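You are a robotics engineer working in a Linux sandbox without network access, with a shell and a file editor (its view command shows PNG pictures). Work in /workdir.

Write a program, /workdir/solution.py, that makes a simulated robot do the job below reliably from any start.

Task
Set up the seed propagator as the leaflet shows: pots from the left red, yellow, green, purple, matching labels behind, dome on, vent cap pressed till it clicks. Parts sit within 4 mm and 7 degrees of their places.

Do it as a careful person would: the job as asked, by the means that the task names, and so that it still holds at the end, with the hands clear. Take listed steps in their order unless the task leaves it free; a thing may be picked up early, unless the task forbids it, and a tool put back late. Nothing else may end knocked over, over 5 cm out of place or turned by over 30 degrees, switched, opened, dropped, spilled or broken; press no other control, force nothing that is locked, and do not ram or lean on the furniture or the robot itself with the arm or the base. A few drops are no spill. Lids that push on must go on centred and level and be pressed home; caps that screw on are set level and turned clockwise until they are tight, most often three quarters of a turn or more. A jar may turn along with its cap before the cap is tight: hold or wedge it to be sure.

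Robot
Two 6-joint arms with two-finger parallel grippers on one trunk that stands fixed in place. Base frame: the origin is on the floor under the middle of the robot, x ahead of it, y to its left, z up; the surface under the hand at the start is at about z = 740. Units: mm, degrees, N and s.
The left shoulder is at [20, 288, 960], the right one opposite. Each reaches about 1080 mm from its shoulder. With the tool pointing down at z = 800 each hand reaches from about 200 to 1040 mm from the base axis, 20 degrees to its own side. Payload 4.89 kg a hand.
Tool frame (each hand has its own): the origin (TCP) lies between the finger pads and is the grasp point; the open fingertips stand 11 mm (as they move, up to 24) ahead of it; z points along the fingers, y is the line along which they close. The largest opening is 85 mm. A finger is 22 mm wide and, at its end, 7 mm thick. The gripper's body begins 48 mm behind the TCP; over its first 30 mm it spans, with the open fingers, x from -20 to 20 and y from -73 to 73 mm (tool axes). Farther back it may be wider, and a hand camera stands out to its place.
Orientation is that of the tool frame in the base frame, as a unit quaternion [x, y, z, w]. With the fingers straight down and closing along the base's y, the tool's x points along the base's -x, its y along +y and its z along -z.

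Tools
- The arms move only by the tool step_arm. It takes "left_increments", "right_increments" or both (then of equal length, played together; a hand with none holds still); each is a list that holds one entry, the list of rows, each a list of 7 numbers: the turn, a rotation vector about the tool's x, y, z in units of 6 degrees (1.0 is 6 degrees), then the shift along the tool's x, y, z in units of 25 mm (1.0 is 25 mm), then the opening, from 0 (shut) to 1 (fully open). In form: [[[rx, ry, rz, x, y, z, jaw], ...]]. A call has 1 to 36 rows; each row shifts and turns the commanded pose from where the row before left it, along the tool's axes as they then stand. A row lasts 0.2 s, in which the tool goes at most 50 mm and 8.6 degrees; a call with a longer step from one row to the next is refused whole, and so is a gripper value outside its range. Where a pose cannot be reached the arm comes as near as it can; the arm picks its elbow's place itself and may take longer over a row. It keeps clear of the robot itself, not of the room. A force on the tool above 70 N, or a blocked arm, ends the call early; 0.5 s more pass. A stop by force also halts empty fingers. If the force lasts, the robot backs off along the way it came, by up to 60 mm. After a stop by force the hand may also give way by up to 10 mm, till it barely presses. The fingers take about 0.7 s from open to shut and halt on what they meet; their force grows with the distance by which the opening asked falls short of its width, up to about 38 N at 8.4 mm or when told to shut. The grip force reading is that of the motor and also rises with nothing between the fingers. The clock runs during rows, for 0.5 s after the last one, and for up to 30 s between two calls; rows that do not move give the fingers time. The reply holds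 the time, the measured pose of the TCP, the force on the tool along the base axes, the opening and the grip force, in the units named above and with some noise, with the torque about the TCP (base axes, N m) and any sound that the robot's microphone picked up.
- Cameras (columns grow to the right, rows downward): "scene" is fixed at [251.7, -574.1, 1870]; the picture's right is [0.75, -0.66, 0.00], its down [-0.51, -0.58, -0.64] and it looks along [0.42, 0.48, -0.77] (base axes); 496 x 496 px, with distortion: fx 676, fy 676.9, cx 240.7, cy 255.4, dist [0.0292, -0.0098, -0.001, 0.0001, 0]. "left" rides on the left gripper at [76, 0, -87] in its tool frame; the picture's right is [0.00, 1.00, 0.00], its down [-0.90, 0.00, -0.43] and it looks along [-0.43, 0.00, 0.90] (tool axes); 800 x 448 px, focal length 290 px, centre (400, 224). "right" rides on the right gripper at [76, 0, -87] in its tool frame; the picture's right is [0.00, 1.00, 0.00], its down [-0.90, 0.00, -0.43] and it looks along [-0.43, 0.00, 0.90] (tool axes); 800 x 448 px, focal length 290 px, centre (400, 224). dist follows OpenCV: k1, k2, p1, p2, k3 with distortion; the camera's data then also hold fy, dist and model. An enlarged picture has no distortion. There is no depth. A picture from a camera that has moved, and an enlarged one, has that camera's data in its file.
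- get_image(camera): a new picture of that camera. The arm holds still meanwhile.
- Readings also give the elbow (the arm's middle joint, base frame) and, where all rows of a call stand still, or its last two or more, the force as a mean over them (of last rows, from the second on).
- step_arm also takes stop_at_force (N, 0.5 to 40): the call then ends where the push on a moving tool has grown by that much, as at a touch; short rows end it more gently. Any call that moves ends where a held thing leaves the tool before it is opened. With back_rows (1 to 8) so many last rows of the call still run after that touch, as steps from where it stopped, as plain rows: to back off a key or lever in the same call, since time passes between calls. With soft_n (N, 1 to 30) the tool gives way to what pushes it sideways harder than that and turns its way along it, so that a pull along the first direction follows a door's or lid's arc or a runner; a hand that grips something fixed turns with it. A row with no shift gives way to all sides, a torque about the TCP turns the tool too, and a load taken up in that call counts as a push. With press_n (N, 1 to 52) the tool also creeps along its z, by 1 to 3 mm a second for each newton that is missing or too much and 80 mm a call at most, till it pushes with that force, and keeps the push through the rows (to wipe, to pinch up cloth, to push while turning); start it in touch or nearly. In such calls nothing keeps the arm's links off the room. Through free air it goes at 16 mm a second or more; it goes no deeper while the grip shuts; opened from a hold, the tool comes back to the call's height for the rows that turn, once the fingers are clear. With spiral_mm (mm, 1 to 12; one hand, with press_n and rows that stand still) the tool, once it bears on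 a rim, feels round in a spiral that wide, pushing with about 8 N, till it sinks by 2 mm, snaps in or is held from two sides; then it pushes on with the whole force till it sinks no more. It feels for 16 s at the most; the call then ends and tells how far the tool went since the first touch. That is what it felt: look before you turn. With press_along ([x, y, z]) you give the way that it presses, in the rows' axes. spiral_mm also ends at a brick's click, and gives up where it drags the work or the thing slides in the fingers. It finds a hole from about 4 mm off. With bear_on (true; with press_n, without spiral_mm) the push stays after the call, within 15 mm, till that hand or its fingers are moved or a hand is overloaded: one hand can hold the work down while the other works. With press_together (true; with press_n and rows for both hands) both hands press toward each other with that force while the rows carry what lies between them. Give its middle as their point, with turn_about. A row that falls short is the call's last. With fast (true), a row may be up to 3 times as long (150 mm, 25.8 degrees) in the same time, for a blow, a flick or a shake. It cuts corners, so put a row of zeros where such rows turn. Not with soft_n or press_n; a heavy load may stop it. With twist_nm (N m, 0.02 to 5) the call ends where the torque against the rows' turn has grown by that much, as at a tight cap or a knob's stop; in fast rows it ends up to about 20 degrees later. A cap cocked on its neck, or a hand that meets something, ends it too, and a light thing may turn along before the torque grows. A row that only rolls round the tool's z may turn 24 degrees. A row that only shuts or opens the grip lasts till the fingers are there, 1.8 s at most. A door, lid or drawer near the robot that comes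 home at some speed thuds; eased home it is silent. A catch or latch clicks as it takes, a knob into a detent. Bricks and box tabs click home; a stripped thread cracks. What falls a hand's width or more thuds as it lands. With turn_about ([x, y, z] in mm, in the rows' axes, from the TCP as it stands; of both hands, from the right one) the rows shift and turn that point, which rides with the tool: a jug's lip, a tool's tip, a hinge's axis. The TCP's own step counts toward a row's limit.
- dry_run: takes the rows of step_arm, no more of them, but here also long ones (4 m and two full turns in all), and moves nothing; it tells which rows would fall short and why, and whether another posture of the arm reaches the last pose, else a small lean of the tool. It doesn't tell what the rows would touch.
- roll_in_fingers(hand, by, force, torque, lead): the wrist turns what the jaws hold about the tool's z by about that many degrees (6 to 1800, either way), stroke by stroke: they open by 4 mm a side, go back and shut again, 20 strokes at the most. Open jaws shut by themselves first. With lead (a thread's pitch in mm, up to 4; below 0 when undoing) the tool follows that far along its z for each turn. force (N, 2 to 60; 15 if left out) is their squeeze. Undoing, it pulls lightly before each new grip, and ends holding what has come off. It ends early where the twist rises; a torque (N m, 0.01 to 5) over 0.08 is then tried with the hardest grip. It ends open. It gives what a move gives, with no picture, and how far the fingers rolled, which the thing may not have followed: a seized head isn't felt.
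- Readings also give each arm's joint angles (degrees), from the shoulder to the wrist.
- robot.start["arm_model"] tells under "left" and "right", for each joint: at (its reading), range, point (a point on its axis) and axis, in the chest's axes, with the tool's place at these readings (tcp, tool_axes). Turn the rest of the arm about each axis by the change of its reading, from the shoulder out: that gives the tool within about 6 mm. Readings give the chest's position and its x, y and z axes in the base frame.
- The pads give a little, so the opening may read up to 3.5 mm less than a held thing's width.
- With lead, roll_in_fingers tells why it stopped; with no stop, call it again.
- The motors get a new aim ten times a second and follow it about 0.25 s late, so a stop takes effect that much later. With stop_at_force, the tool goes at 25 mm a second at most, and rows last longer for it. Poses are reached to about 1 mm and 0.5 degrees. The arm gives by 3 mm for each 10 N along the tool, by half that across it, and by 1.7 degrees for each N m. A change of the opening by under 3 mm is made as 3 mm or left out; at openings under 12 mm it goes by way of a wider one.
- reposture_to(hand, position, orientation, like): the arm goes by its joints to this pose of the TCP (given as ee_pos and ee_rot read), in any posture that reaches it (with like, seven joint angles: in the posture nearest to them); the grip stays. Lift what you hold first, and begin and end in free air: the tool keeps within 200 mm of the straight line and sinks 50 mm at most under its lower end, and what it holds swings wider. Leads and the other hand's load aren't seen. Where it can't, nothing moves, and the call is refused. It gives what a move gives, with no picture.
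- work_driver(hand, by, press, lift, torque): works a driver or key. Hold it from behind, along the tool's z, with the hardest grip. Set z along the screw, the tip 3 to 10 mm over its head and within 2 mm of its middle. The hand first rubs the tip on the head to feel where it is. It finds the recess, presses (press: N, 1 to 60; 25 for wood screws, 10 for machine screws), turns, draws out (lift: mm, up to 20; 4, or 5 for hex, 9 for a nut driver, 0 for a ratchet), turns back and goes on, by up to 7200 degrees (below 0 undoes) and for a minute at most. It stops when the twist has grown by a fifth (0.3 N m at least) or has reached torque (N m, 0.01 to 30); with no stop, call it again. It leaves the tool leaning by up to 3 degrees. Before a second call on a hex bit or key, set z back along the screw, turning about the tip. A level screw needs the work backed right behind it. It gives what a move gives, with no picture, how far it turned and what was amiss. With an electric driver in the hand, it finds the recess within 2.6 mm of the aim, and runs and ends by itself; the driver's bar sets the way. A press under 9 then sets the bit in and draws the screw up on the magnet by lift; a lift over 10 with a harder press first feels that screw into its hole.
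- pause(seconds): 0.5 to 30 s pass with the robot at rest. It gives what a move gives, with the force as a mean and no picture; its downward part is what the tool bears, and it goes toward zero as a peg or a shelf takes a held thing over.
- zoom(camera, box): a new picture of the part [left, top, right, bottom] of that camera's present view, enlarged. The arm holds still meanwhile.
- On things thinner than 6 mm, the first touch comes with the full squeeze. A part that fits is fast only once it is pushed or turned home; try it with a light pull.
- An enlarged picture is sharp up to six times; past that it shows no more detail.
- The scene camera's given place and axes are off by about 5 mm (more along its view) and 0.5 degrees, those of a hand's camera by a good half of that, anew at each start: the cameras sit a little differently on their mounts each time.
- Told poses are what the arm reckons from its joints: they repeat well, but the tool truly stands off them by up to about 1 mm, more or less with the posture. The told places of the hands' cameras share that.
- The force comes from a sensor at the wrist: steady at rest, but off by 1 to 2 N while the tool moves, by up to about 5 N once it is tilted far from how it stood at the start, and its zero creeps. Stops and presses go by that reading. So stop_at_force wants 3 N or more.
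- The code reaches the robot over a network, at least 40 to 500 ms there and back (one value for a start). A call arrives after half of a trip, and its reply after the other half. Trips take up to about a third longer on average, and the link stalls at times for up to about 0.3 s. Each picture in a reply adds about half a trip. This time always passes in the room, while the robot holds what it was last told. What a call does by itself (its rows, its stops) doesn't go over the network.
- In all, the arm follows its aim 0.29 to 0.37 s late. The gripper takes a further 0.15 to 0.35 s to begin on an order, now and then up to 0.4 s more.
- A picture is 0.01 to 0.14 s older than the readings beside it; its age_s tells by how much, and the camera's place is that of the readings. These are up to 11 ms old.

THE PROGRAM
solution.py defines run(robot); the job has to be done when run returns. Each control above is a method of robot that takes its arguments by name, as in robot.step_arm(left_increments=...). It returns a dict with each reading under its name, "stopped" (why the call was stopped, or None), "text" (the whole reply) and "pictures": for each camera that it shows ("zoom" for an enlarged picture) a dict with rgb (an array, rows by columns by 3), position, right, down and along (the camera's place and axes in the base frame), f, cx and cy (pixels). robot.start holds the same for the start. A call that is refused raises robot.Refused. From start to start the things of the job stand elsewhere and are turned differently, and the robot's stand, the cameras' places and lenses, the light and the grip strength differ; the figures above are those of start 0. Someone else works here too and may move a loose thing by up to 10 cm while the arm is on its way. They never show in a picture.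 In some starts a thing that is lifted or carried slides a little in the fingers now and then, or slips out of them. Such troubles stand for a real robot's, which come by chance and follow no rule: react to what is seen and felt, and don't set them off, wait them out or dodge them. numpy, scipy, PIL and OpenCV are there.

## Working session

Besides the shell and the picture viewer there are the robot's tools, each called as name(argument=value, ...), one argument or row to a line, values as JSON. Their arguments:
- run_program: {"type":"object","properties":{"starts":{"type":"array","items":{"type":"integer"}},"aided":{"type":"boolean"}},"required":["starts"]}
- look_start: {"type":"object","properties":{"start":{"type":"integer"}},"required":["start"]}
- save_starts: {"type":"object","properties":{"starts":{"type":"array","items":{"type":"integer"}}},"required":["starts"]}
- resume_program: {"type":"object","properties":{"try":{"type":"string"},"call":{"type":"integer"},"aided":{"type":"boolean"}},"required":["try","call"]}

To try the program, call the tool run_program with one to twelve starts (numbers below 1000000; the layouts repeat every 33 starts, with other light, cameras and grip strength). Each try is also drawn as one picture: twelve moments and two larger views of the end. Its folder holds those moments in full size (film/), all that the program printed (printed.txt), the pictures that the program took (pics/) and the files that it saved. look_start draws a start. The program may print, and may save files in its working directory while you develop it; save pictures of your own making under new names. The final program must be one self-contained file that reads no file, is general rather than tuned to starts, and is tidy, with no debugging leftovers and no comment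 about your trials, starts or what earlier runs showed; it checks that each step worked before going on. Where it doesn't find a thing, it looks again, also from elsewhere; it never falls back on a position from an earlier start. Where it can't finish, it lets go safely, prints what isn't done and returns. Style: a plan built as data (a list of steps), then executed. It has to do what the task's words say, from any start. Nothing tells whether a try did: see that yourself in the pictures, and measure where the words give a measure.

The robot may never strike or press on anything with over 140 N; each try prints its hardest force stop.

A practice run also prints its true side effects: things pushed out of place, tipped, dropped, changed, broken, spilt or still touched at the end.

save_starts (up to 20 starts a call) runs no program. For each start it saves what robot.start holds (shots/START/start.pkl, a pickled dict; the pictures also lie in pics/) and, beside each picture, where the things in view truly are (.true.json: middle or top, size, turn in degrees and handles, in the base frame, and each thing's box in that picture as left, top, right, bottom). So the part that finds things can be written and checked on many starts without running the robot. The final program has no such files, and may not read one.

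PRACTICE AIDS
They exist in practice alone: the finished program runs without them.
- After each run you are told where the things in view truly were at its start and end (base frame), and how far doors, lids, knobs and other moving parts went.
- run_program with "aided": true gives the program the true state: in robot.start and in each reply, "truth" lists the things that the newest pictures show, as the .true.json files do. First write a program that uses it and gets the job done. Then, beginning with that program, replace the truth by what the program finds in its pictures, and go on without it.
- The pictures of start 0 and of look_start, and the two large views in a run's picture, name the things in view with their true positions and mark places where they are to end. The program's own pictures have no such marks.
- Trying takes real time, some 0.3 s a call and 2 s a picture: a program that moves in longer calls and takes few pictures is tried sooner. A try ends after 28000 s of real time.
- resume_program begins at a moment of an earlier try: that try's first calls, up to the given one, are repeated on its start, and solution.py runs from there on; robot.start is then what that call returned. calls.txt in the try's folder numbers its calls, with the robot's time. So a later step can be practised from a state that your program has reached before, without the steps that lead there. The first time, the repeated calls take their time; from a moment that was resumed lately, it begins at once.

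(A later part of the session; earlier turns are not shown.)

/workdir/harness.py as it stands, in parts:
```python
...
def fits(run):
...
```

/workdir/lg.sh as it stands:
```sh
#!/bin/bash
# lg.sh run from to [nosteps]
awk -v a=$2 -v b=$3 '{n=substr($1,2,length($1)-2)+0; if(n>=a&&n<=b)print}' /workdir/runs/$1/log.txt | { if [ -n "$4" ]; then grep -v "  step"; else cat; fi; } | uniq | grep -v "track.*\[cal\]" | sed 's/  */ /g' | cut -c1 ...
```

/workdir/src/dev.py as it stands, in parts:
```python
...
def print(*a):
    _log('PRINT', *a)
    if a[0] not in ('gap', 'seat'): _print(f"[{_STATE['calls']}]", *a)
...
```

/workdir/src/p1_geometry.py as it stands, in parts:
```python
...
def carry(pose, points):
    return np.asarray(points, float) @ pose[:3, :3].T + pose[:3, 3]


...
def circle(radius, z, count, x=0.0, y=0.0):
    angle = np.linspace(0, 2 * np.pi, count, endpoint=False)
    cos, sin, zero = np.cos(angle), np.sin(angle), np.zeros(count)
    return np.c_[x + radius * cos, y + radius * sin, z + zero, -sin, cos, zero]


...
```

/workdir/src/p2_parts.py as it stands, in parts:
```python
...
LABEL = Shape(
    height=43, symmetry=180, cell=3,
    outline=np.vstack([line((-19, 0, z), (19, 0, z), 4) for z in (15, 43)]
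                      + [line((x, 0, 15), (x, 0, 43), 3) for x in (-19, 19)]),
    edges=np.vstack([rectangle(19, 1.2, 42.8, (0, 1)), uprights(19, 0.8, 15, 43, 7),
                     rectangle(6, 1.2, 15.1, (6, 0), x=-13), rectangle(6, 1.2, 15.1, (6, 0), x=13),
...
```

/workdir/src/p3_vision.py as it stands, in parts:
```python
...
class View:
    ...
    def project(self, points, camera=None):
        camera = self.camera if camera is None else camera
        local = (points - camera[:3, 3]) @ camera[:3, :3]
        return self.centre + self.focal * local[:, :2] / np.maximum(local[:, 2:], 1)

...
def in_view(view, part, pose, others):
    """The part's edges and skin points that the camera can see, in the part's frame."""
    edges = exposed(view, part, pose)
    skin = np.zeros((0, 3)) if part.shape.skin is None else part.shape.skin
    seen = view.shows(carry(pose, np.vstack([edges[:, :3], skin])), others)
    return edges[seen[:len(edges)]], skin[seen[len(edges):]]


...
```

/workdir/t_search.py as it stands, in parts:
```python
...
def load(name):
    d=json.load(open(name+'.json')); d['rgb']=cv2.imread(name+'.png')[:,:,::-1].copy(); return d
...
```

```bash
cd /workdir && cat runs/021_start45/printed.txt | cut -c1-200 | head -50; ./lg.sh 021_start45 225 330 | head -120
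```

```text
victims {'', 'red label', 'cap', 'green pot', 'yellow label'}
[106] Trying to set the green pot in: EXP dropped the green pot.
[178] Trying to stick the red label in: EXP dropped the red label.
[185] Trying to stick the red label in: neither hand can take the red label to its place.
[185] Trying to stick the red label in: neither hand can take the red label to its place.
[197] Trying to stick the yellow label in: EXP dropped the yellow label.
[293] Trying to stick the green label in: the green label can't be lined up.
[319] Trying to stick the green label in: the green label can't be lined up.
[345] Trying to stick the green label in: the green label can't be lined up.
[371] Trying to stick the green label in: the green label can't be lined up.
[397] Trying to stick the green label in: the green label can't be lined up.
[423] Trying to stick the green label in: the green label can't be lined up.
[449] Trying to stick the green label in: the green label can't be lined up.
[475] Trying to stick the green label in: the green label can't be lined up.
[481] Not done: stick the green label in; stick the purple label in; stick the red label in; look the pots and labels over; put the dome on; set the vent cap on; press the vent cap home; take the hand
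calls 481 cpu 200
[226] step right 16 [709.3, -274.6, 1054.5] F [0.2, -0.3, -0.5] w 85.0 t 570.0 
[227] search yellow label OK h1.00 s0.75 c0.79 m0.42 [ 873.9 -164.9 751.9] 89.2 t0.1 ERR [-8.1 -0.9 6.4] -0.8 tilt 0.1/90
[227] search yellow label OK h0.72 s0.76 c0.80 m0.45 [ 868.7 -164.4 739.9] 88.0 t0.1 ERR [-13.3 -0.4 -5.6] -2.0 tilt 0.1/90
[227] search yellow label no h1.00 s0.54 c0.38 m0.28 [ 839.8 -239.8 751.8] 179.8 t0.2 ERR [-42.2 -75.9 6.3] 89.8 tilt 0.2/90
[227] search yellow label no h1.00 s0.56 c0.38 m0.30 [ 842.9 -238. 739.8] -179.1 t0.2 ERR [-39.1 -74.1 -5.7] -89.1 tilt 0.2/90
[227] track yellow label OK h0.95 s0.61 c0.77 m0.34 [ 872.7 -163.8 751.6] 90.5 t2.6 ERR [-8.6 -0.4 6.1] 0.5 tilt 2.6/90
[227] track yellow label OK h0.53 s0.64 c0.97 m0.50 [ 865.2 -162.1 741.8] 88.9 t20.3 ERR [-9.5 0.5 -5.1] -1.1 tilt 20.3/90
[227] search_fallen yellow label OK h0.74 s0.88 c0.98 m0.57 [ 903.2 -163.4 766.1] -89.6 t87.3 ERR [-0.3 0.4 0.1] 0.4 tilt 87.3/90
[227] route yellow label 30 [ 0. 14. 14.] right w 38 slant 1 rel 87 yaw 0 turn None 1s
[228] step right 17 [890.1, -164.2, 812.2] F [0.1, 0.0, -0.1] w 46.8 t 584.5 
[229] track yellow label OK h0.69 s0.94 c0.49 m0.55 [ 902.4 -163.3 767.9] -90.2 t90.2 ERR [-1.1 0.7 0.8] -0.2 tilt 90.2/90
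[230] step right 1 [887.8, -163.6, 799.2] F [0.4, 0.2, -0.1] w 46.8 t 586.4 
[231] step right 14 {'stop_at_force': 6.0} [889.1, -163.6, 779.3] F [0.1, -0.1, -0.1] w 46.8 t 590.2 
[232] track yellow label OK h0.62 s0.90 c1.00 m0.75 [ 902.1 -163.5 767.9] -90.5 t91.1 ERR [-1.4 0.7 0.5] -0.5 tilt 91.1/90
[233] step right 1 [889.2, -163.7, 779.7] F [-0.2, -0.2, 0.1] w 37.4 t 593.2 
[234] step right 6 [889.6, -163.7, 797.3] F [0.3, 0.0, -0.6] w 37.4 t 595.5 
[235] track yellow label OK h0.65 s0.88 c1.00 m0.72 [ 902.7 -162.6 785.2] -90.0 t91.0 ERR [-0.8 1.5 -0.2] -0.0 tilt 91.0/90
[235] track yellow label OK h0.65 s0.88 c1.00 m0.72 [ 902.7 -162.6 785.1] -90.0 t91.0 ERR [-0.8 1.5 -0.3] -0.0 tilt 91.0/90
[236] step right 5 [889.4, -163.7, 820.9] F [0.4, -0.1, -0.6] w 37.4 t 598.7 
[237] step right 16 [619.6, 0.6, 1018.1] F [1.0, 0.9, -1.1] w 37.4 t 602.9 
[238] track yellow label OK h0.94 s0.84 c1.00 m0.76 [ 619.7 1.5 1000.2] -144.5 t43.9 ERR [-0.7 0.8 -0.3] 0.5 tilt 43.9/43
[238] track yellow label OK h0.94 s0.88 c1.00 m0.77 [ 619.8 1.5 1000.3] -144.7 t43.8 ERR [-0.7 0.8 -0.2] 0.3 tilt 43.8/43
[239] step left 18 [582.9, 56.7, 1069.8] F [-0.4, 0.2, -1.9] w 50.4 t 608.3 
[240] track yellow label OK h1.00 s0.78 c0.92 m0.74 [ 6.204e+02 -9.000e-01 1.000e+03] -145.2 t42.1 ERR [ 0.1 -2.1 -0.1] -0.2 tilt 42.1/43
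[241] step left 5 [589.5, 43.9, 1060.0] F [0.1, 0.7, -1.8] w 50.4 t 611.0 
[242] step left 11 {'stop_at_force': 6.0} [600.8, 27.2, 1038.1] F [-0.1, 0.6, -1.7] w 50.4 t 614.2 
[243] track yellow label OK h1.00 s0.74 c0.99 m0.77 [ 6.2030e+02 -8.0000e-01 1.0003e+03] -145.2 t42.6 ERR [-0. -1.8 0.1] -0.2 tilt 42.6/43
[244] step left 1 [600.9, 27.5, 1038.3] F [0.0, 0.8, -1.4] w 38.2 t 617.4 
[245] step right 1 [619.8, 0.4, 1018.0] F [1.1, 1.0, -1.1] w 44.3 t 619.0 
[246] step right 12 [660.1, -55.8, 1090.0] F [0.7, 0.7, -0.9] w 44.3 t 622.4 
[247] step right 13 [449.3, -349.9, 999.5] F [0.6, 0.5, -0.5] w 85.3 t 626.1 
[248] step left 14 [832.1, 185.9, 870.0] F [-0.5, 0.7, -1.3] w 38.2 t 630.0 
[249] track yellow label OK h0.88 s0.75 c1.00 m0.75 [831. 184.9 818.8] -90.3 t0.9 ERR [ 0.4 -1.1 -0.7] -0.3 tilt 0.9/0
[249] track yellow label OK h0.82 s0.81 c1.00 m0.78 [830.9 184.7 818.9] -90.8 t1.1 ERR [ 0.3 -1. -0.6] -0.8 tilt 1.1/0
[250] track propagator OK h0.40 s0.89 c1.00 m0.80 [802.2 138.6 739.9] -90.2 t0.1 ERR [ 0.2 -1.5 -0.1] -0.2 tilt 0.1/0
[250] track plate OK h0.36 s0.99 c1.00 m0.85 [801.5 138.7 778. ] -90.2 t0.0 ERR [ 0.5 -1.3 0. ] -0.2 tilt 0.0/0
[251] step left 5 [833.2, 184.5, 851.5] F [-0.2, 0.6, -0.3] w 38.2 t 633.9 
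[252] track yellow label OK h0.88 s0.78 c1.00 m0.74 [832.9 183.1 800.4] -90.4 t0.3 ERR [ 0.9 -1.8 -0.1] -0.4 tilt 0.3/1
[252] track yellow label OK h0.88 s0.80 c1.00 m0.71 [833. 182.9 800. ] -90.9 t0.9 ERR [ 1.1 -1.7 -0.5] -0.9 tilt 0.9/1
[253] track propagator OK h0.39 s0.98 c1.00 m0.80 [802.4 138.3 740.2] -90.2 t0.1 ERR [ 0.4 -1.7 0.2] -0.2 tilt 0.1/0
[253] track plate OK h0.33 s0.98 c1.00 m0.82 [801.6 138.5 778.3] -90.2 t0.0 ERR [ 0.6 -1.5 0.3] -0.2 tilt 0.0/0
[254] step left 14 {'stop_at_force': 6.0} [832.9, 184.4, 829.5] F [-1.5, 0.9, 5.0] w 38.2 t 639.6 
[254] PRINT gap yellow label -1.0
[255] step left 1 [832.9, 184.3, 829.6] F [-0.5, 0.7, -0.9] w 43.9 t 641.6 
[256] step left 7 [833.0, 184.3, 865.0] F [-0.5, 0.9, -1.5] w 43.9 t 644.0 
[257] track propagator OK h0.36 s0.96 c1.00 m0.80 [802.5 138.4 739.9] -90.2 t0.1 ERR [ 0.5 -1.6 -0.1] -0.2 tilt 0.1/0
[257] track plate OK h0.30 s0.96 c1.00 m0.82 [801.7 138.6 778. ] -90.2 t0.0 ERR [ 0.7 -1.5 -0. ] -0.2 tilt 0.0/0
[257] track yellow label OK h1.00 s1.00 c1.00 m0.79 [832.7 183.3 778.9] -89.4 t0.3 ERR [ 0.8 -1.7 0.4] -0.4 tilt 0.3/0
[257] track yellow label OK h1.00 s1.00 c1.00 m0.79 [832.7 183.3 778.8] -89.4 t0.4 ERR [ 0.8 -1.7 0.3] -0.4 tilt 0.4/0
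[257] PRINT seat yellow label [-44.9 30.9 1. ] 0.8 False
[257] route green label 6 [-0. -2. 45.] right w 38 slant 10 rel 10 yaw 0 turn 0 0s
[258] step left 13 [450.4, 350.6, 998.8] F [0.0, 0.4, -1.4] w 85.3 t 649.1 
[259] step right 14 [853.9, -163.9, 837.5] F [-0.1, -0.4, -0.2] w 50.0 t 653.0 
[260] track green label OK h1.00 s0.60 c0.62 m0.41 [ 850.3 -162.5 751.1] -89.9 t0.7 ERR [-4.4 0.5 -0.4] 0.1 tilt 0.7/11
[260] route green label 6 [-0. -2. 45.] right w 38 slant 9 rel 10 yaw 0 turn 0 0s
[261] step right 1 [849.1, -163.0, 837.7] F [0.0, -0.3, -0.5] w 50.0 t 655.0 
[262] track green label OK h1.00 s0.62 c0.71 m0.47 [ 850.3 -162.5 750.5] -90.1 t1.1 ERR [-4.3 0.5 -1. ] -0.1 tilt 1.1/11
[263] step right 1 [848.5, -162.6, 823.4] F [0.0, 0.0, 0.2] w 50.0 t 657.2 
[264] step right 10 {'stop_at_force': 6.0} [849.4, -162.2, 794.9] F [-0.2, 0.1, -0.1] w 50.0 t 660.2 
[265] track green label OK h1.00 s0.60 c0.81 m0.46 [ 849.5 -163.1 751.5] -90.0 t1.1 ERR [-5.1 -0.1 0. ] -0.0 tilt 1.1/11
[266] step right 1 [849.4, -162.1, 795.3] F [0.3, 0.1, 0.2] w 38.2 t 663.4 
[267] step right 6 [849.2, -162.0, 812.9] F [0.1, 0.2, -0.7] w 38.2 t 665.6 
[268] step right 1 [849.0, -162.0, 829.1] F [0.1, 0.0, -0.6] w 38.2 t 667.0 
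[269] step right 12 [831.3, 93.3, 863.1] F [0.2, -0.3, -0.8] w 38.2 t 670.4 
[270] track green label no h0.79 s0.48 c1.00 m0.39 [833. 93.6 821. ] -90.1 t0.7 ERR [-3.7 0.6 1.5] -0.1 tilt 0.7/12
[270] track green label OK h0.78 s0.91 c0.98 m0.58 [839.2 94.2 821.2] -89.4 t11.7 ERR [-2.2 1. 1.2] 0.6 tilt 11.7/12
[271] track propagator OK h0.41 s0.86 c1.00 m0.76 [801.9 140.5 739.8] -90.0 t0.1 ERR [-0.1 0.5 -0.2] 0.0 tilt 0.1/0
[271] track plate OK h0.31 s0.94 c1.00 m0.78 [801.1 140.6 777.8] -89.8 t0.0 ERR [ 0.1 0.6 -0.2] 0.2 tilt 0.0/0
[272] step right 6 [831.6, 93.8, 851.1] F [-0.1, -0.1, -0.3] w 38.2 t 674.1 ['right hand out of reach, approached as far as the arm can: row 4 (row 4: joint 3 at its end (1 is at the shoulde
[273] track green label OK h0.77 s0.80 c0.93 m0.65 [835.3 94.1 808.6] -89.8 t5.9 ERR [-1.9 0.9 1.9] 0.2 tilt 5.9/5
[273] track green label OK h0.77 s0.80 c0.93 m0.65 [835.3 94.1 808.9] -89.8 t6.4 ERR [-2.1 0.9 2.3] 0.2 tilt 6.4/5
[274] track propagator OK h0.37 s0.88 c1.00 m0.76 [802. 140.4 739.9] -90.0 t0.1 ERR [ 0. 0.4 -0.1] -0.0 tilt 0.1/0
[274] track plate OK h0.30 s0.88 c1.00 m0.77 [801.1 140.5 778.1] -89.8 t0.0 ERR [0.1 0.5 0.1] 0.2 tilt 0.0/0
[275] step right 1 [831.3, 92.7, 849.6] F [0.1, 0.0, -0.3] w 38.2 t 677.3 ['right hand out of reach, approached as far as the arm can: row 1 (row 1: joint 3 at its end (1 is at the shoulder)
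[276] track green label OK h0.78 s0.77 c0.92 m0.59 [834.3 93.6 807. ] -89.9 t4.8 ERR [-1.5 0.4 1.4] 0.1 tilt 4.8/5
[276] track green label OK h0.78 s0.77 c0.92 m0.60 [834.4 93.6 806.8] -89.8 t4.7 ERR [-1.3 0.4 1.2] 0.2 tilt 4.7/5
[277] track propagator OK h0.35 s0.89 c1.00 m0.77 [801.8 140.4 739.8] -90.1 t0.1 ERR [-0.2 0.4 -0.2] -0.1 tilt 0.1/0
[277] track plate OK h0.30 s0.92 c1.00 m0.77 [801. 140.5 777.9] -89.8 t0.0 ERR [-0.1 0.5 -0.1] 0.2 tilt 0.0/0
[278] step right 1 [829.7, 92.8, 849.5] F [0.4, 0.0, -0.4] w 38.2 t 680.8 ['right hand out of reach, approached as far as the arm can: row 1 (row 1: joint 3 at its end (1 is at the shoulder)
[279] track green label OK h0.77 s0.91 c0.93 m0.64 [833. 93.8 806. ] -89.5 t7.2 ERR [-2.7 0.6 1.3] 0.5 tilt 7.2/5
[279] track green label OK h0.77 s0.93 c0.93 m0.66 [833.9 93.6 804.8] -89.4 t7.6 ERR [-2. 0.4 0.1] 0.6 tilt 7.6/5
[280] track propagator OK h0.35 s0.89 c1.00 m0.75 [801.8 140.5 739.9] -90.0 t0.1 ERR [-0.2 0.5 -0.1] -0.0 tilt 0.1/0
[280] track plate OK h0.29 s0.93 c1.00 m0.74 [800.9 140.6 778.2] -89.7 t0.0 ERR [-0.1 0.6 0.2] 0.3 tilt 0.0/0
[281] step right 1 [829.4, 92.4, 849.0] F [-0.1, 0.0, -0.8] w 38.2 t 684.0 ['right hand out of reach, approached as far as the arm can: row 1 (row 1: joint 3 at its end (1 is at the shoulder
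[282] track green label OK h0.79 s0.86 c0.93 m0.61 [831.9 92.9 806.2] -89.8 t4.4 ERR [-1.7 0.8 1.6] 0.2 tilt 4.4/4
[282] track green label OK h0.79 s0.88 c0.94 m0.63 [832.1 92.9 805.8] -89.7 t4.3 ERR [-1.5 0.7 1.2] 0.3 tilt 4.3/4
[283] track propagator OK h0.34 s0.88 c1.00 m0.76 [802. 140.3 739.8] -90.1 t0.1 ERR [-0. 0.3 -0.2] -0.1 tilt 0.1/0
[283] track plate OK h0.28 s0.91 c1.00 m0.76 [801.2 140.4 777.9] -89.8 t0.0 ERR [ 0.1 0.4 -0.1] 0.2 tilt 0.0/0
[284] step right 1 [829.3, 92.3, 847.4] F [0.1, 0.1, -0.5] w 38.2 t 687.1 ['right hand out of reach, approached as far as the arm can: row 1 (row 1: joint 3 at its end (1 is at the shoulder)
[285] track green label OK h0.77 s0.96 c0.92 m0.55 [832.6 93.5 804.9] -89.8 t5.1 ERR [-1.3 1.1 1.3] 0.2 tilt 5.1/4
[285] track green label OK h0.79 s0.84 c0.94 m0.61 [829. 93.2 801.3] -89.4 t1.3 ERR [-2.6 1. -2.2] 0.6 tilt 1.3/4
[286] track propagator OK h0.34 s0.90 c1.00 m0.75 [802. 140.6 739.8] -90.0 t0.1 ERR [-0. 0.6 -0.2] -0.0 tilt 0.1/0
[286] track plate OK h0.28 s0.91 c1.00 m0.75 [801. 140.7 778. ] -89.8 t0.0 ERR [0. 0.7 0. ] 0.2 tilt 0.0/0
[287] step right 1 [828.6, 92.0, 847.5] F [0.1, 0.3, -0.5] w 38.2 t 690.2 ['right hand out of reach, approached as far as the arm can: row 1 (row 1: joint 3 at its end (1 is at the shoulder)
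[288] track green label OK h0.79 s0.78 c0.92 m0.57 [831.5 92.7 805. ] -90.0 t4.6 ERR [-1.2 0.5 1.4] 0.0 tilt 4.6/4
[288] track green label OK h0.79 s0.79 c0.93 m0.64 [831.6 92.7 803. ] -89.4 t6.1 ERR [-1.6 0.5 -0.6] 0.6 tilt 6.1/4
[289] track propagator OK h0.33 s0.88 c1.00 m0.76 [802. 140.5 739.7] -90.1 t0.1 ERR [-0. 0.5 -0.3] -0.1 tilt 0.1/0
[289] track plate OK h0.28 s0.91 c1.00 m0.76 [801.1 140.7 777.9] -89.8 t0.0 ERR [ 0.1 0.7 -0.1] 0.2 tilt 0.0/0
[290] step right 1 [828.5, 91.7, 846.7] F [0.5, -0.5, -0.3] w 38.2 t 693.4 ['right hand out of reach, approached as far as the arm can: row 1 (row 1: joint 3 at its end (1 is at the shoulder
[291] track green label OK h0.77 s0.91 c0.92 m0.67 [831.1 92.6 803. ] -89.5 t6.4 ERR [-2.3 0.4 0.3] 0.5 tilt 6.4/4
[291] track green label OK h0.79 s0.96 c0.92 m0.71 [831.9 92.5 801.9] -89.3 t6.8 ERR [-1.7 0.3 -0.7] 0.7 tilt 6.8/4
[292] track propagator OK h0.32 s0.89 c1.00 m0.76 [801.9 140.4 739.6] -90.1 t0.1 ERR [-0.1 0.5 -0.4] -0.1 tilt 0.1/0
[292] track plate OK h0.28 s0.93 c1.00 m0.77 [801. 140.6 777.8] -89.8 t0.0 ERR [-0. 0.6 -0.2] 0.2 tilt 0.0/0
[293] step right 1 [828.0, 91.2, 847.0] F [0.4, 0.0, -0.2] w 38.2 t 696.5 ['right hand out of reach, approached as far as the arm can: row 1 (row 1: joint 3 at its end (1 is at the shoulder)
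[293] PRINT Trying to stick the green label in: the green label can't be lined up.
[294] step right 6 [825.9, 89.6, 866.2] F [0.4, 0.2, -1.0] w 38.2 t 698.8 
[295] step right 1 [825.9, 89.6, 866.2] F [0.2, 0.3, -1.1] w 38.2 t 700.0 ['right hand out of reach, approached as far as the arm can: row 1 (row 1: joint 3 at its end (1 is at the shoulder)
[296] track green label OK h0.79 s0.86 c0.99 m0.60 [828.6 90.6 823.6] -89.8 t4.4 ERR [-1. 0.2 2. ] 0.2 tilt 4.4/4
[296] track green label OK h0.79 s0.91 c0.99 m0.63 [828.6 90.6 823.6] -89.7 t4.5 ERR [-1. 0.2 2. ] 0.3 tilt 4.5/4
[297] track propagator OK h0.39 s0.90 c1.00 m0.77 [802. 140.2 739.9] -90.0 t0.1 ERR [-0. 0.2 -0.1] -0.0 tilt 0.1/0
[297] track plate OK h0.31 s0.92 c1.00 m0.79 [801.1 140.4 778.1] -89.8 t0.0 ERR [0.1 0.4 0.1] 0.2 tilt 0.0/0
[298] step right 6 [826.0, 89.8, 863.8] F [-0.1, 0.5, -0.4] w 38.2 t 703.3 ['right hand out of reach, approached as far as the arm can: row 2 (row 2: joint 3 at its end (1 is at the shoulder
[299] track green label OK h0.79 s0.81 c0.99 m0.61 [827.3 90.8 821.1] -89.7 t2.5 ERR [-1.6 0.5 1.6] 0.3 tilt 2.5/3
[299] track green label OK h0.79 s0.89 c0.99 m0.62 [829.1 90.7 819.2] -89.5 t5.6 ERR [-0.9 0.4 -0.4] 0.5 tilt 5.6/3
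[300] track propagator OK h0.38 s0.90 c1.00 m0.76 [801.8 140.4 739.9] -90.0 t0.1 ERR [-0.2 0.4 -0.1] -0.0 tilt 0.1/0
[300] track plate OK h0.30 s0.92 c1.00 m0.77 [800.9 140.6 778.2] -89.8 t0.0 ERR [-0.1 0.6 0.2] 0.2 tilt 0.0/0
[301] step right 6 [825.3, 90.2, 857.7] F [0.3, 0.0, -0.3] w 38.2 t 706.9 ['right hand out of reach, approached as far as the arm can: row 3 (row 3: joint 3 at its end (1 is at the shoulder)
[302] track green label OK h0.79 s0.95 c0.99 m0.68 [827.9 91.3 814.2] -89.4 t5.9 ERR [-1.3 1. 0.6] 0.6 tilt 5.9/3
[302] track green label OK h0.79 s0.93 c0.99 m0.68 [828.5 91.2 813.3] -89.4 t5.6 ERR [-0.6 0.9 -0.3] 0.6 tilt 5.6/3
[303] track propagator OK h0.34 s0.88 c1.00 m0.77 [802. 140.5 739.8] -90.1 t0.1 ERR [ 0. 0.5 -0.2] -0.1 tilt 0.1/0
```

```bash
cd /workdir && ./lg.sh 021_start45 172 197 | cut -c1-170 | head -50; cat runs/021_start42/printed.txt | cut -c1-160
```

```text
[172] step left 1 [855.3, -77.7, 797.1] F [0.8, 1.3, -0.9] w 38.2 t 438.4 
[173] step left 6 [855.5, -78.0, 814.9] F [0.4, 0.7, -1.8] w 38.2 t 440.6 
[174] step left 5 [855.3, -78.3, 862.7] F [0.5, 0.8, -1.8] w 38.2 t 442.5 
[175] step left 1 [851.8, -64.5, 863.0] F [0.3, 0.4, -1.1] w 38.2 t 443.7 
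[176] step left 1 [852.1, -64.8, 862.7] F [0.6, 0.5, -1.1] w 62.6 t 445.5 
[177] step left 1 [851.9, -64.7, 892.5] F [0.4, 0.2, -1.5] w 62.6 t 446.7 
[178] step left 1 [852.0, -64.7, 892.6] F [0.6, 0.2, -1.5] w 28.8 t 448.3 
[178] PRINT Trying to stick the red label in: EXP dropped the red label.
[179] step left 17 [447.7, 348.0, 998.8] F [1.0, 0.3, -0.4] w 85.3 t 452.9 
[180] step right 15 [800.5, 41.0, 935.8] F [0.0, -0.6, -0.1] w 85.3 t 457.0 
[182] step right 8 [770.5, -64.4, 938.4] F [0.3, 0.0, -0.4] w 85.3 t 460.2 
[184] step right 7 [861.6, -181.5, 938.8] F [0.2, 0.1, -0.5] w 85.3 t 463.2 
[185] search red label OK h0.96 s0.58 c0.75 m0.47 [848.9 -31.3 752. ] 95.7 t0.1 ERR [-3.1 5.7 3.5] 6.7 tilt 0.1/102
[185] search red label OK h0.88 s0.78 c0.68 m0.47 [853.9 -23.8 739.9] 95.7 t0.1 ERR [ 1.9 13.2 -8.6] 6.7 tilt 0.1/102
[185] search red label no h1.00 s0.44 c0.77 m0.38 [846.5 -39.1 751.9] 109.7 t0.0 ERR [-5.5 -2.1 3.4] 20.7 tilt 0.0/102
[185] search red label OK h0.81 s0.53 c0.60 m0.34 [855.5 -27.5 739.8] 98.1 t0.1 ERR [ 3.5 9.5 -8.7] 9.1 tilt 0.1/102
[185] track red label no h1.00 s0.40 c0.72 m0.39 [849.5 -32.9 750.7] 94.7 t2.7 ERR [-2.5 5.1 2.2] 5.7 tilt 2.7/102
[185] track red label OK h0.74 s0.61 c0.71 m0.51 [852.7 -25.8 742.5] 92.0 t6.8 ERR [ 0.6 13.7 -6.2] 3.0 tilt 6.8/102
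[185] track red label no h0.81 s0.43 c0.68 m0.39 [856.1 -26.3 741.2] 97.7 t3.4 ERR [ 3. 10.1 -7.3] 8.7 tilt 3.4/102
[185] search_fallen red label OK h1.00 s0.71 c0.97 m0.57 [851.9 -57.4 774.3] -95.5 t100.5 ERR [-0.4 0.7 0.4] -4.5 tilt 100.5/102
[185] route red label NONE
[185] PRINT Trying to stick the red label in: neither hand can take the red label to its place.
[185] route red label NONE
[185] PRINT Trying to stick the red label in: neither hand can take the red label to its place.
[185] route yellow label 14 [-0. -5. 46.] right w 38 slant 25 rel 25 yaw 0 turn 0 0s
[186] step right 7 [892.9, -164.7, 839.7] F [0.2, -0.6, -0.1] w 50.4 t 472.3 
[187] track yellow label OK h1.00 s0.98 c0.98 m0.76 [ 899.1 -162.3 752. ] -90.1 t0.1 ERR [0.1 0.7 0.5] -0.1 tilt 0.1/0
[188] step right 1 [894.3, -162.3, 826.2] F [0.7, -0.3, 0.2] w 50.4 t 474.1 
[189] step right 10 {'stop_at_force': 6.0} [893.8, -162.7, 797.1] F [0.5, -0.6, 0.3] w 50.4 t 477.1 
[190] track yellow label OK h0.97 s0.82 c1.00 m0.74 [ 899.1 -162. 752. ] -89.6 t0.1 ERR [0.2 1. 0.5] 0.4 tilt 0.1/0
[191] step right 1 [893.8, -162.7, 797.2] F [0.3, -0.4, 0.3] w 38.2 t 480.1 
[192] step right 6 [894.0, -162.5, 815.2] F [0.6, -0.3, -0.5] w 38.2 t 482.3 
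[193] step right 1 [893.9, -162.7, 849.1] F [0.2, -0.3, -0.4] w 38.2 t 483.5 
[194] step right 1 [893.4, -162.7, 849.1] F [0.8, -0.2, 0.3] w 38.2 t 484.7 
[195] step right 1 [893.5, -162.7, 849.0] F [0.8, 0.0, 0.2] w 62.6 t 486.5 
[196] step right 1 [893.6, -162.6, 878.6] F [0.3, -0.1, -0.4] w 62.6 t 487.7 
[197] step right 1 [893.6, -162.6, 879.1] F [0.4, -0.3, -0.4] w 28.8 t 489.5 
[197] PRINT Trying to stick the yellow label in: EXP dropped the yellow label.
victims {'cap', 'green label', 'yellow label', 'plate', 'yellow pot'}
[49] Trying to set the plate into the trough: EXP dropped the plate.
[125] Trying to set the yellow pot in: EXP dropped the yellow pot.
[237] Trying to stick the yellow label in: EXP dropped the yellow label.
[256] Trying to stick the yellow label in: the yellow label had to be laid aside for a new grasp.
[362] Trying to stick the yellow label in: the yellow label doesn't stay put.
[376] Trying to stick the green label in: EXP dropped the green label.
[387] Trying to stick the green label in: the green label isn't between the fingers.
[551] Trying to stick the yellow label in: the yellow label doesn't stay put.
[651] Trying to stick the yellow label in: the yellow label doesn't stay put.
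[751] Trying to stick the yellow label in: the yellow label doesn't stay put.
[851] Trying to stick the yellow label in: the yellow label doesn't stay put.
[951] Trying to stick the yellow label in: the yellow label doesn't stay put.
[952] Not done: stick the yellow label in; look the pots and labels over; put the dome on; set the vent cap on; press the vent cap home; take the hands away
calls 952 cpu 899
```

```bash
cd /workdir && ./lg.sh 021_start42 238 285 | grep -v "search yellow" | cut -c1-160 | head -70; ./lg.sh 021_start42 377 388 | grep -v "search green" | cut -c1-160
```

```text
[238] step right 10 [848.3, -57.0, 938.8] F [0.8, 0.5, 0.1] w 85.0 t 550.2 
[240] step right 7 [817.5, -161.7, 939.3] F [0.0, 0.9, 0.8] w 85.0 t 553.1 
[242] step right 7 [907.7, -278.4, 938.7] F [0.1, 0.2, -0.4] w 85.0 t 556.0 
[243] track yellow label no h0.97 s0.46 c0.42 m0.27 [ 821.3 -251.3 740. ] 86.0 t10.3 ERR [ -61. -109.7 -1.9] -4.0 tilt 10.3/117
[243] track yellow label no h0.65 s0.40 c0.25 m0.24 [ 815.8 -325.2 751.9] 86.5 t0.4 ERR [ -68.4 -180.2 10.4] -3.5 tilt 0.4/117
[243] track yellow label no h0.65 s0.52 c0.30 m0.33 [ 818.9 -336.7 737.2] 89.6 t3.7 ERR [ -64.3 -192.8 -4.4] -0.4 tilt 3.7/117
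[243] search_fallen yellow label OK h0.83 s0.84 c0.94 m0.69 [ 903. -144.5 773.4] 90.0 t116.4 ERR [-0.2 0.5 0.8] -0.0 tilt 116.4/117
[243] route yellow label 67 [ -0. -14. 18.] right w 38 slant 1 rel 116 yaw 0 turn None 0s
[244] step right 8 [879.3, -144.2, 816.2] F [0.5, -0.2, 0.9] w 46.8 t 567.1 
[245] track yellow label OK h0.86 s0.82 c0.96 m0.71 [ 903.1 -144.7 773.3] 89.7 t116.1 ERR [-0.2 0.3 0.9] -0.3 tilt 116.1/117
[246] step right 1 [880.6, -144.8, 802.6] F [0.1, 1.1, 0.2] w 46.8 t 569.0 
[247] step right 19 {'stop_at_force': 6.0} [880.7, -144.7, 776.2] F [0.9, 0.0, 0.1] w 46.8 t 573.8 
[248] track yellow label OK h0.85 s0.92 c0.91 m0.68 [ 902.5 -145. 774.1] 90.3 t117.2 ERR [-0.7 -0. 1.3] 0.3 tilt 117.2/117
[249] step right 1 [880.8, -144.7, 776.2] F [0.9, -0.1, 0.4] w 38.2 t 576.2 
[250] step right 6 [881.0, -144.7, 793.9] F [0.2, -0.1, 0.4] w 38.2 t 578.4 
[251] track yellow label OK h0.66 s0.97 c1.00 m0.71 [ 902.6 -144.1 792.1] 90.9 t117.7 ERR [-0.4 0.6 1.1] 0.9 tilt 117.7/118
[251] track yellow label OK h0.66 s0.98 c1.00 m0.70 [ 902.6 -144.1 792.1] 90.7 t118.1 ERR [-0.3 0.6 1. ] 0.7 tilt 118.1/118
[251] route yellow label 29 [-0. -9. -7.] right w 14 slant 6 rel 123 yaw 0 turn None 2s
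[251] route yellow label 28 [ -0. -11. 11.] left w 38 slant 0 rel 117 yaw -135 turn None 2s
[251] route yellow label 31 [-0. -9. -7.] right w 14 slant 6 rel 123 yaw -45 turn None 2s
[251] route yellow label 27 [ -0. -11. 11.] left w 38 slant 0 rel 117 yaw -90 turn None 2s
[251] route yellow label 29 [ -0. -11. 11.] left w 38 slant 0 rel 117 yaw 90 turn None 2s
[252] step right 5 [880.7, -144.7, 832.2] F [1.3, -0.1, -0.4] w 38.2 t 591.8 
[253] step right 20 [600.2, -122.9, 792.4] F [-0.2, 0.2, 0.8] w 38.2 t 596.8 
[254] step right 18 {'stop_at_force': 6.0} [600.2, -122.9, 763.7] F [0.3, 0.1, 1.6] w 38.2 t 601.0 stopped in row 17 (right hand): TOUCH 
[255] step right 1 [600.1, -122.9, 763.7] F [-0.1, -0.3, 0.4] w 43.9 t 602.6 
[256] step right 10 [599.9, -123.6, 823.8] F [0.5, 0.0, -0.6] w 43.9 t 605.5 
[256] PRINT Trying to stick the yellow label in: the yellow label had to be laid aside for a new grasp.
[257] step right 15 [607.3, -4.3, 938.8] F [-0.5, -0.1, 0.7] w 85.3 t 609.6 
[259] step right 7 [515.5, -120.5, 938.8] F [0.4, 1.0, 0.3] w 85.3 t 612.5 
[261] step right 7 [606.6, -237.8, 939.2] F [0.5, 0.0, 0.2] w 85.3 t 615.4 
[262] track yellow label no h1.00 s0.24 c0.36 m0.13 [ 588.6 -101.6 739.4] 58.2 t4.9 ERR [-13.8 14.6 19.8] 59.2 tilt 4.9/90
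[262] search_fallen yellow label OK h1.00 s0.90 c0.58 m0.56 [600.5 -93.1 742.7] 179.2 t90.3 ERR [-0.8 0.4 1.5] 0.2 tilt 90.3/90
[262] route yellow label 30 [ -4. -19. 22.] right w 43 slant 0 rel 90 yaw -1 turn None 1s
[263] step right 8 [603.9, -114.5, 785.2] F [0.1, -0.4, 0.5] w 52.6 t 626.0 
[264] track yellow label no h1.00 s0.85 c0.18 m0.20 [600.9 -93.4 741.6] 179.0 t90.4 ERR [-0.5 0.1 0.4] -0.0 tilt 90.4/90
[265] step right 8 [607.1, 1.8, 938.8] F [1.0, 0.3, 0.4] w 85.3 t 629.2 
[267] step right 7 [516.3, -114.7, 938.8] F [0.3, 0.3, 0.8] w 85.3 t 632.1 
[269] step right 7 [607.1, -231.5, 937.8] F [0.3, 0.9, -0.2] w 85.3 t 635.1 
[270] search_fallen yellow label OK h1.00 s0.88 c0.54 m0.54 [600.4 -93. 742.2] -0.7 t90.7 ERR [-0.8 0.5 1. ] 0.3 tilt 90.7/90
[271] step right 11 [568.7, 65.7, 1073.7] F [0.8, 0.1, -0.2] w 85.3 t 644.7 
[273] step right 9 [429.8, -115.1, 1071.9] F [0.8, -0.1, -0.2] w 85.3 t 648.1 
[275] step right 9 [570.0, -294.4, 1075.3] F [1.3, 0.5, 0.3] w 85.3 t 651.4 
[276] track yellow label OK h0.18 s0.75 c1.00 m0.62 [ 810.1 -285.2 753.3] 89.4 t0.7 ERR [ 208.8 -170.2 33.8] -89.6 tilt 0.7/90
[276] track yellow label OK h0.28 s0.56 c1.00 m0.53 [ 819. -319.2 741.5] 88.6 t0.3 ERR [ 218.1 -204.1 22. ] 89.6 tilt 0.3/90
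[276] track yellow label no h0.44 s0.40 c0.65 m0.31 [ 796.3 -304.4 756.4] 89.5 t0.1 ERR [ 195.3 -189.4 36.9] -89.5 tilt 0.1/90
[276] track yellow label no h0.45 s0.47 c0.64 m0.25 [ 807.6 -312.6 742.6] 89.6 t0.5 ERR [ 206.4 -197.5 23.1] -89.4 tilt 0.5/90
[276] search_fallen yellow label no h0.71 s0.43 c0.47 m0.36 [ 798.9 -295.1 768.4] 34.6 t96.4 ERR [ 208.6 -198.6 25. ] 35.6 tilt 96.4/90
[277] step right 10 [595.3, 12.0, 1053.5] F [0.9, 0.1, 0.1] w 85.3 t 663.0 
[279] step right 8 [460.8, -160.7, 1054.0] F [1.3, -0.2, 0.3] w 85.3 t 666.2 
[281] step right 8 [595.1, -331.7, 1054.7] F [0.2, 0.2, 0.3] w 85.3 t 669.3 
[282] track yellow label no h0.92 s0.38 c0.41 m0.16 [ 790.5 -334.6 752. ] 75.7 t2.5 ERR [ 188.9 -220.3 32.5] 76.7 tilt 2.5/90
[282] track yellow label no h0.91 s0.47 c0.57 m0.29 [ 812.8 -344.5 742.1] 91.3 t12.3 ERR [ 207.3 -230.1 22.1] -87.7 tilt 12.3/90
[282] search_fallen yellow label OK h1.00 s0.97 c0.90 m0.76 [600.2 -92.8 742.4] 179.2 t89.6 ERR [-1.1 0.7 1.5] 0.2 tilt 89.6/90
[282] route yellow label 30 [ -4. -19. 22.] right w 43 slant 0 rel 90 yaw -1 turn None 2s
[283] step right 11 [604.9, -113.4, 786.1] F [0.3, -0.2, 0.5] w 52.6 t 682.1 
[284] track yellow label no h1.00 s0.65 c0.28 m0.21 [597.6 -93.3 741.4] 179.3 t88.8 ERR [-3.7 0.2 0.8] 0.3 tilt 88.8/90
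[285] step right 8 [605.2, 1.9, 939.1] F [1.1, 0.2, -0.4] w 85.3 t 685.4 
[377] step right 6 [854.6, -44.7, 938.1] F [0.1, 0.2, 0.3] w 85.3 t 926.8 
[379] step right 7 [763.0, -163.0, 938.6] F [0.4, 0.3, 0.3] w 85.3 t 929.7 
[381] step right 7 [854.4, -278.8, 939.0] F [0.7, 0.7, 0.7] w 85.3 t 932.6 
[382] track green label no h1.00 s0.34 c0.42 m0.19 [ 875.3 -152.4 753. ] 94.0 t3.7 ERR [5.3 7.7 6.4] 4.0 tilt 3.7/107
[382] track green label no h1.00 s0.40 c0.60 m0.31 [ 881.6 -160.5 738.5] 89.8 t3.2 ERR [11.2 -0.5 -8.1] -0.2 tilt 3.2/107
[382] track green label no h1.00 s0.37 c0.68 m0.28 [ 873.8 -156.3 741. ] 112.1 t8.2 ERR [ 4.9 0.4 -5.7] 22.1 tilt 8.2/107
[382] search_fallen green label OK h1.00 s0.78 c1.00 m0.66 [ 850.1 -155.1 775. ] 90.2 t107.7 ERR [-0.6 0.9 0.4] 0.2 tilt 107.7/107
[382] route green label 41 [ 0. 9. -7.] right w 14 slant 28 rel 122 yaw 5 turn None 0s
[383] step right 8 [847.0, -128.8, 831.2] F [-0.1, 0.2, 0.1] w 23.0 t 942.6 
[384] track green label OK h0.97 s0.83 c0.99 m0.69 [ 850. -155.3 774.5] 90.0 t107.1 ERR [-0.7 0.6 0.2] 0.0 tilt 107.1/107
[385] step right 1 [846.3, -134.1, 816.6] F [-0.5, 1.1, -0.2] w 23.0 t 944.5 
[386] MOVED basil label [871.0, -159.0, 768.0] [872.0, -162.0, 763.0] yaw -90.0 -90.0 tilt 117
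[386] step right 27 {'stop_at_force': 6.0} [846.8, -151.7, 782.7] F [0.3, 0.3, 0.2] w 23.0 t 950.8 
[387] track green label no h0.64 s0.41 c0.66 m0.22 [ 850. -154.4 774.4] 89.6 t109.8 ERR [-2.2 3.7 4.1] -0.4 tilt 109.8/117
[387] PRINT Trying to stick the green label in: the green label isn't between the fingers.
[388] step right 9 [836.8, -132.0, 821.2] F [-0.1, 0.5, -0.3] w 23.0 t 954.3 
[388] route green label 47 [ 0. 15. 7.] right w 38 slant 26 rel 109 yaw 0 turn None 1s
```

```bash
cd /workdir && python3 tmp/mont.py tmp/a.jpg 2 0 runs/021_start42/ov264.jpg runs/021_start42/ov284.jpg runs/021_start42/ov262.jpg runs/021_start45/ov184.jpg; cat tmp/mont.py
```

```text
import sys,cv2,numpy as np
# mont.py out cols rot files...
out,cols,rot=sys.argv[1],int(sys.argv[2]),int(sys.argv[3])
ims=[cv2.imread(f) for f in sys.argv[4:]]
if rot: ims=[i[::-1,::-1] for i in ims]
h=max(i.shape[0] for i in ims); w=max(i.shape[1] for i in ims)
ims=[cv2.copyMakeBorder(np.ascontiguousarray(i),0,h-i.shape[0],0,w-i.shape[1],0) for i in ims]
while len(ims)%cols: ims.append(np.zeros_like(ims[0]))
cv2.imwrite(out,np.vstack([np.hstack(ims[i:i+cols]) for i in range(0,len(ims),cols)]))[ WARN:0@0.016] global loadsave.cpp:275 findDecoder imread_('runs/021_start45/ov184.jpg'): can't open/read file: check file path/integrity
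Traceback (most recent call last):
  File "/workdir/tmp/mont.py", line 6, in <module>
    h=max(i.shape[0] for i in ims); w=max(i.shape[1] for i in ims)
  File "/workdir/tmp/mont.py", line 6, in <genexpr>
    h=max(i.shape[0] for i in ims); w=max(i.shape[1] for i in ims)
          ^^^^^^^
AttributeError: 'NoneType' object has no attribute 'shape'
```

View /workdir/tmp/a.jpg

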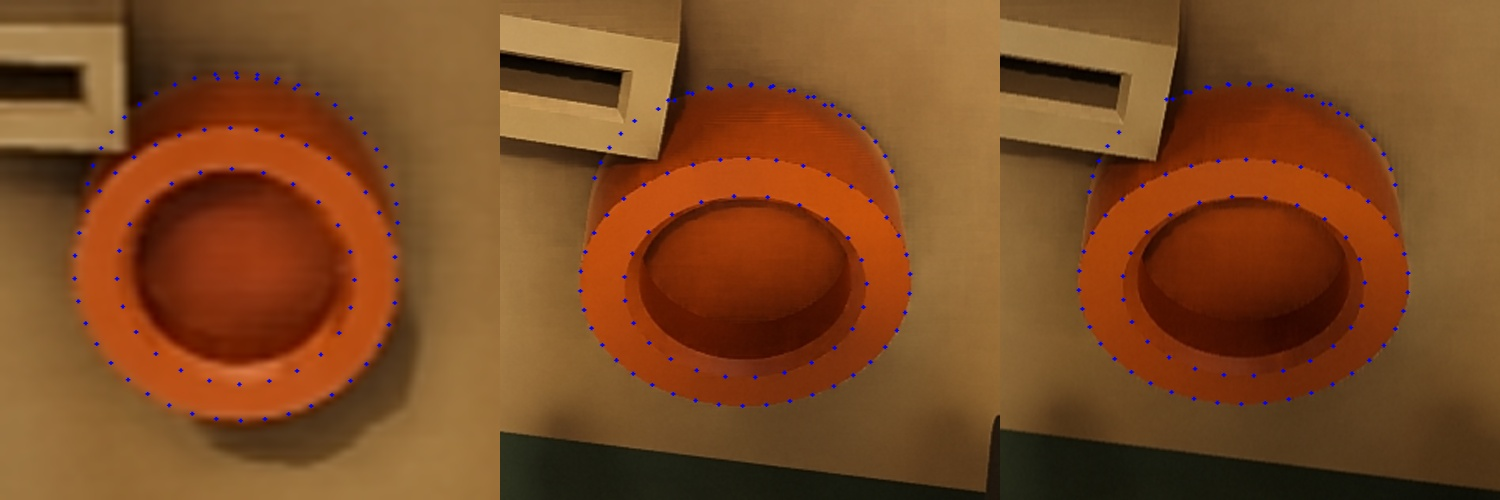

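```bash
cd /workdir && python3 tmp/mont.py tmp/a.jpg 2 0 runs/021_start42/ov264.jpg runs/021_start42/ov284.jpg runs/021_start42/ov262.jpg runs/021_start45/ov183.jpg
```

```text
(no output)
```

View /workdir/tmp/a.jpg

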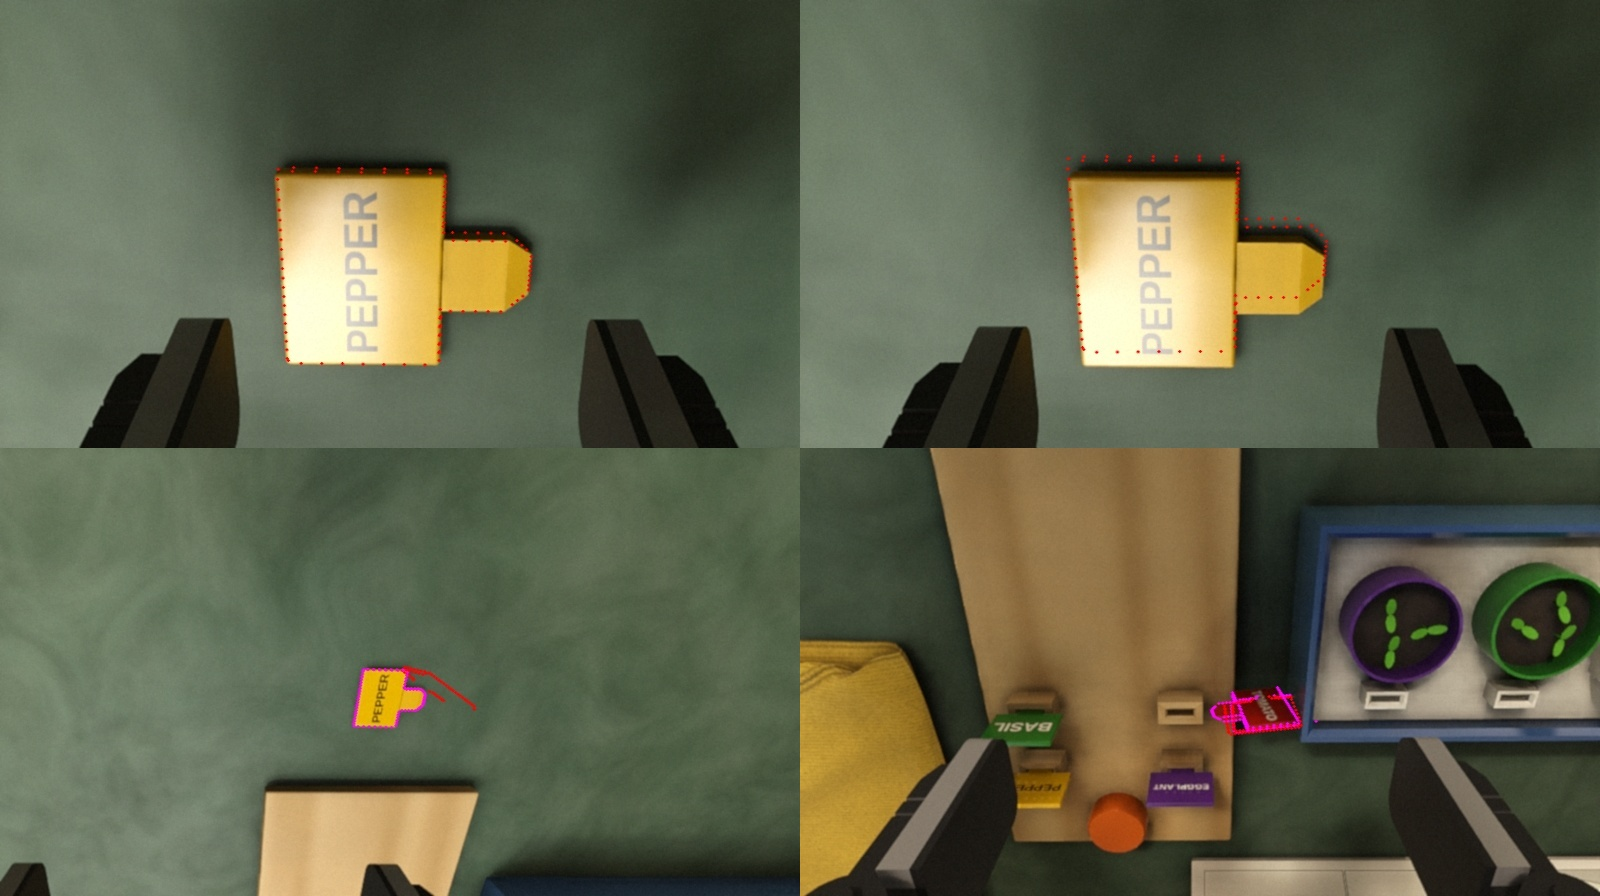

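```bash
cd /workdir && cat > t_col2.py <<'EOF'
from harness import *
import os
rows=[]
for run in sorted(os.listdir('runs')):
    if run[:3] not in ('017','018','019','020','021') or not os.path.exists(f'runs/{run}/rec.pkl'): continue
    done=set()
    for f,views,part,others in fits(run):
        t=f['truth']
        if part.colour is None or part.shape.skin is None or not t or 'centre' not in t or f['kind']=='search' or (f['call'],part.name) in done: continue
        if norm(carry(f['got'],(0,0,part.shape.height/2))-t['centre'])>2.5: continue
        if part.shape is not LABEL and np.random.rand()<0.7: continue
        done.add((f['call'],part.name))
        for v in views():
            sk=in_view(v,part,f['got'],others)[1]
            if len(sk)==0: continue
            px=v.project(carry(f['got'],sk)).round().astype(int)
            ray=f['got'][:3,3]-v.camera[:3,3]
            rows.append((run,f['call'],part.name,abs(ray@f['got'][:3,1])/norm(ray),v.hsv[px[:,1],px[:,0]]))
pickle.dump(rows,open('tmp/col.pkl','wb')); print(len(rows))
EOF
time python3 t_col2.py
```

```text
Traceback (most recent call last):
  File "/workdir/t_col2.py", line 10, in <module>
    if norm(carry(f['got'],(0,0,part.shape.height/2))-t['centre'])>2.5: continue
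                  ~^^^^^^^
KeyError: 'got'

real	0m19.644s
user	0m16.714s
sys	0m1.483s
```

```bash
cd /workdir && python3 - <<'EOF'
import pickle
for r in ['017_start1','018_start34','019_start7','021_start42']:
    rec,F=pickle.load(open(f'runs/{r}/rec.pkl','rb')); print(r,list(F[0].keys()))
EOF
```

```text
017_start1 ['call', 'kind', 'name', 'held', 'pose', 'arg', 'more', 'others', 'blinds', 'mount', 'got', 'sure', 'truth', 'edges']
018_start34 ['call', 'calls', 'allblinds', 'kind', 'name', 'held', 'pose', 'arg', 'more', 'others', 'blinds', 'mount', 'got', 'sure', 'truth', 'edges']
019_start7 ['call', 'calls', 'allblinds', 'kind', 'name', 'held', 'pose', 'arg', 'more', 'others', 'blinds', 'mount', 'got', 'sure', 'truth', 'edges']
021_start42 ['call', 'calls', 'allblinds', 'kind', 'name', 'held', 'pose', 'arg', 'more', 'others', 'blinds', 'mount', 'got', 'sure', 'truth', 'edges']
```

```bash
cd /workdir && sed -i "s/        t=f\['truth'\]/        t=f.get('truth')\n        if 'got' not in f: continue/" t_col2.py && time python3 t_col2.py && python3 - <<'EOF'
import pickle,numpy as np,cv2
rows=pickle.load(open('tmp/col.pkl','rb'))
im=np.full((900,1500,3),255,np.uint8)
cols={'red':(0,0,220),'yellow':(0,190,220),'green':(0,160,0),'purple':(200,0,160),'cap':(0,120,255),'trough':(220,80,0)}
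for run,call,name,face,hsv in rows:
    c=cols[name.split()[0]]
    off=0 if 'label' in name else 450
    for h,s,v in hsv:
        cv2.circle(im,(int(((h+120)%360)*2),off+int(440-s*420)),1,c,-1)
        cv2.circle(im,(740+int(v*2.9),off+int(440-s*420)),1,c,-1)
for h in range(0,360,20): cv2.putText(im,str(h),(((h+120)%360)*2,448),0,0.35,(0,0,0))
cv2.imwrite('tmp/a.png',im)
EOF
```

```text
1603
real	1m7.373s
user	1m3.464s
sys	0m3.002s
```

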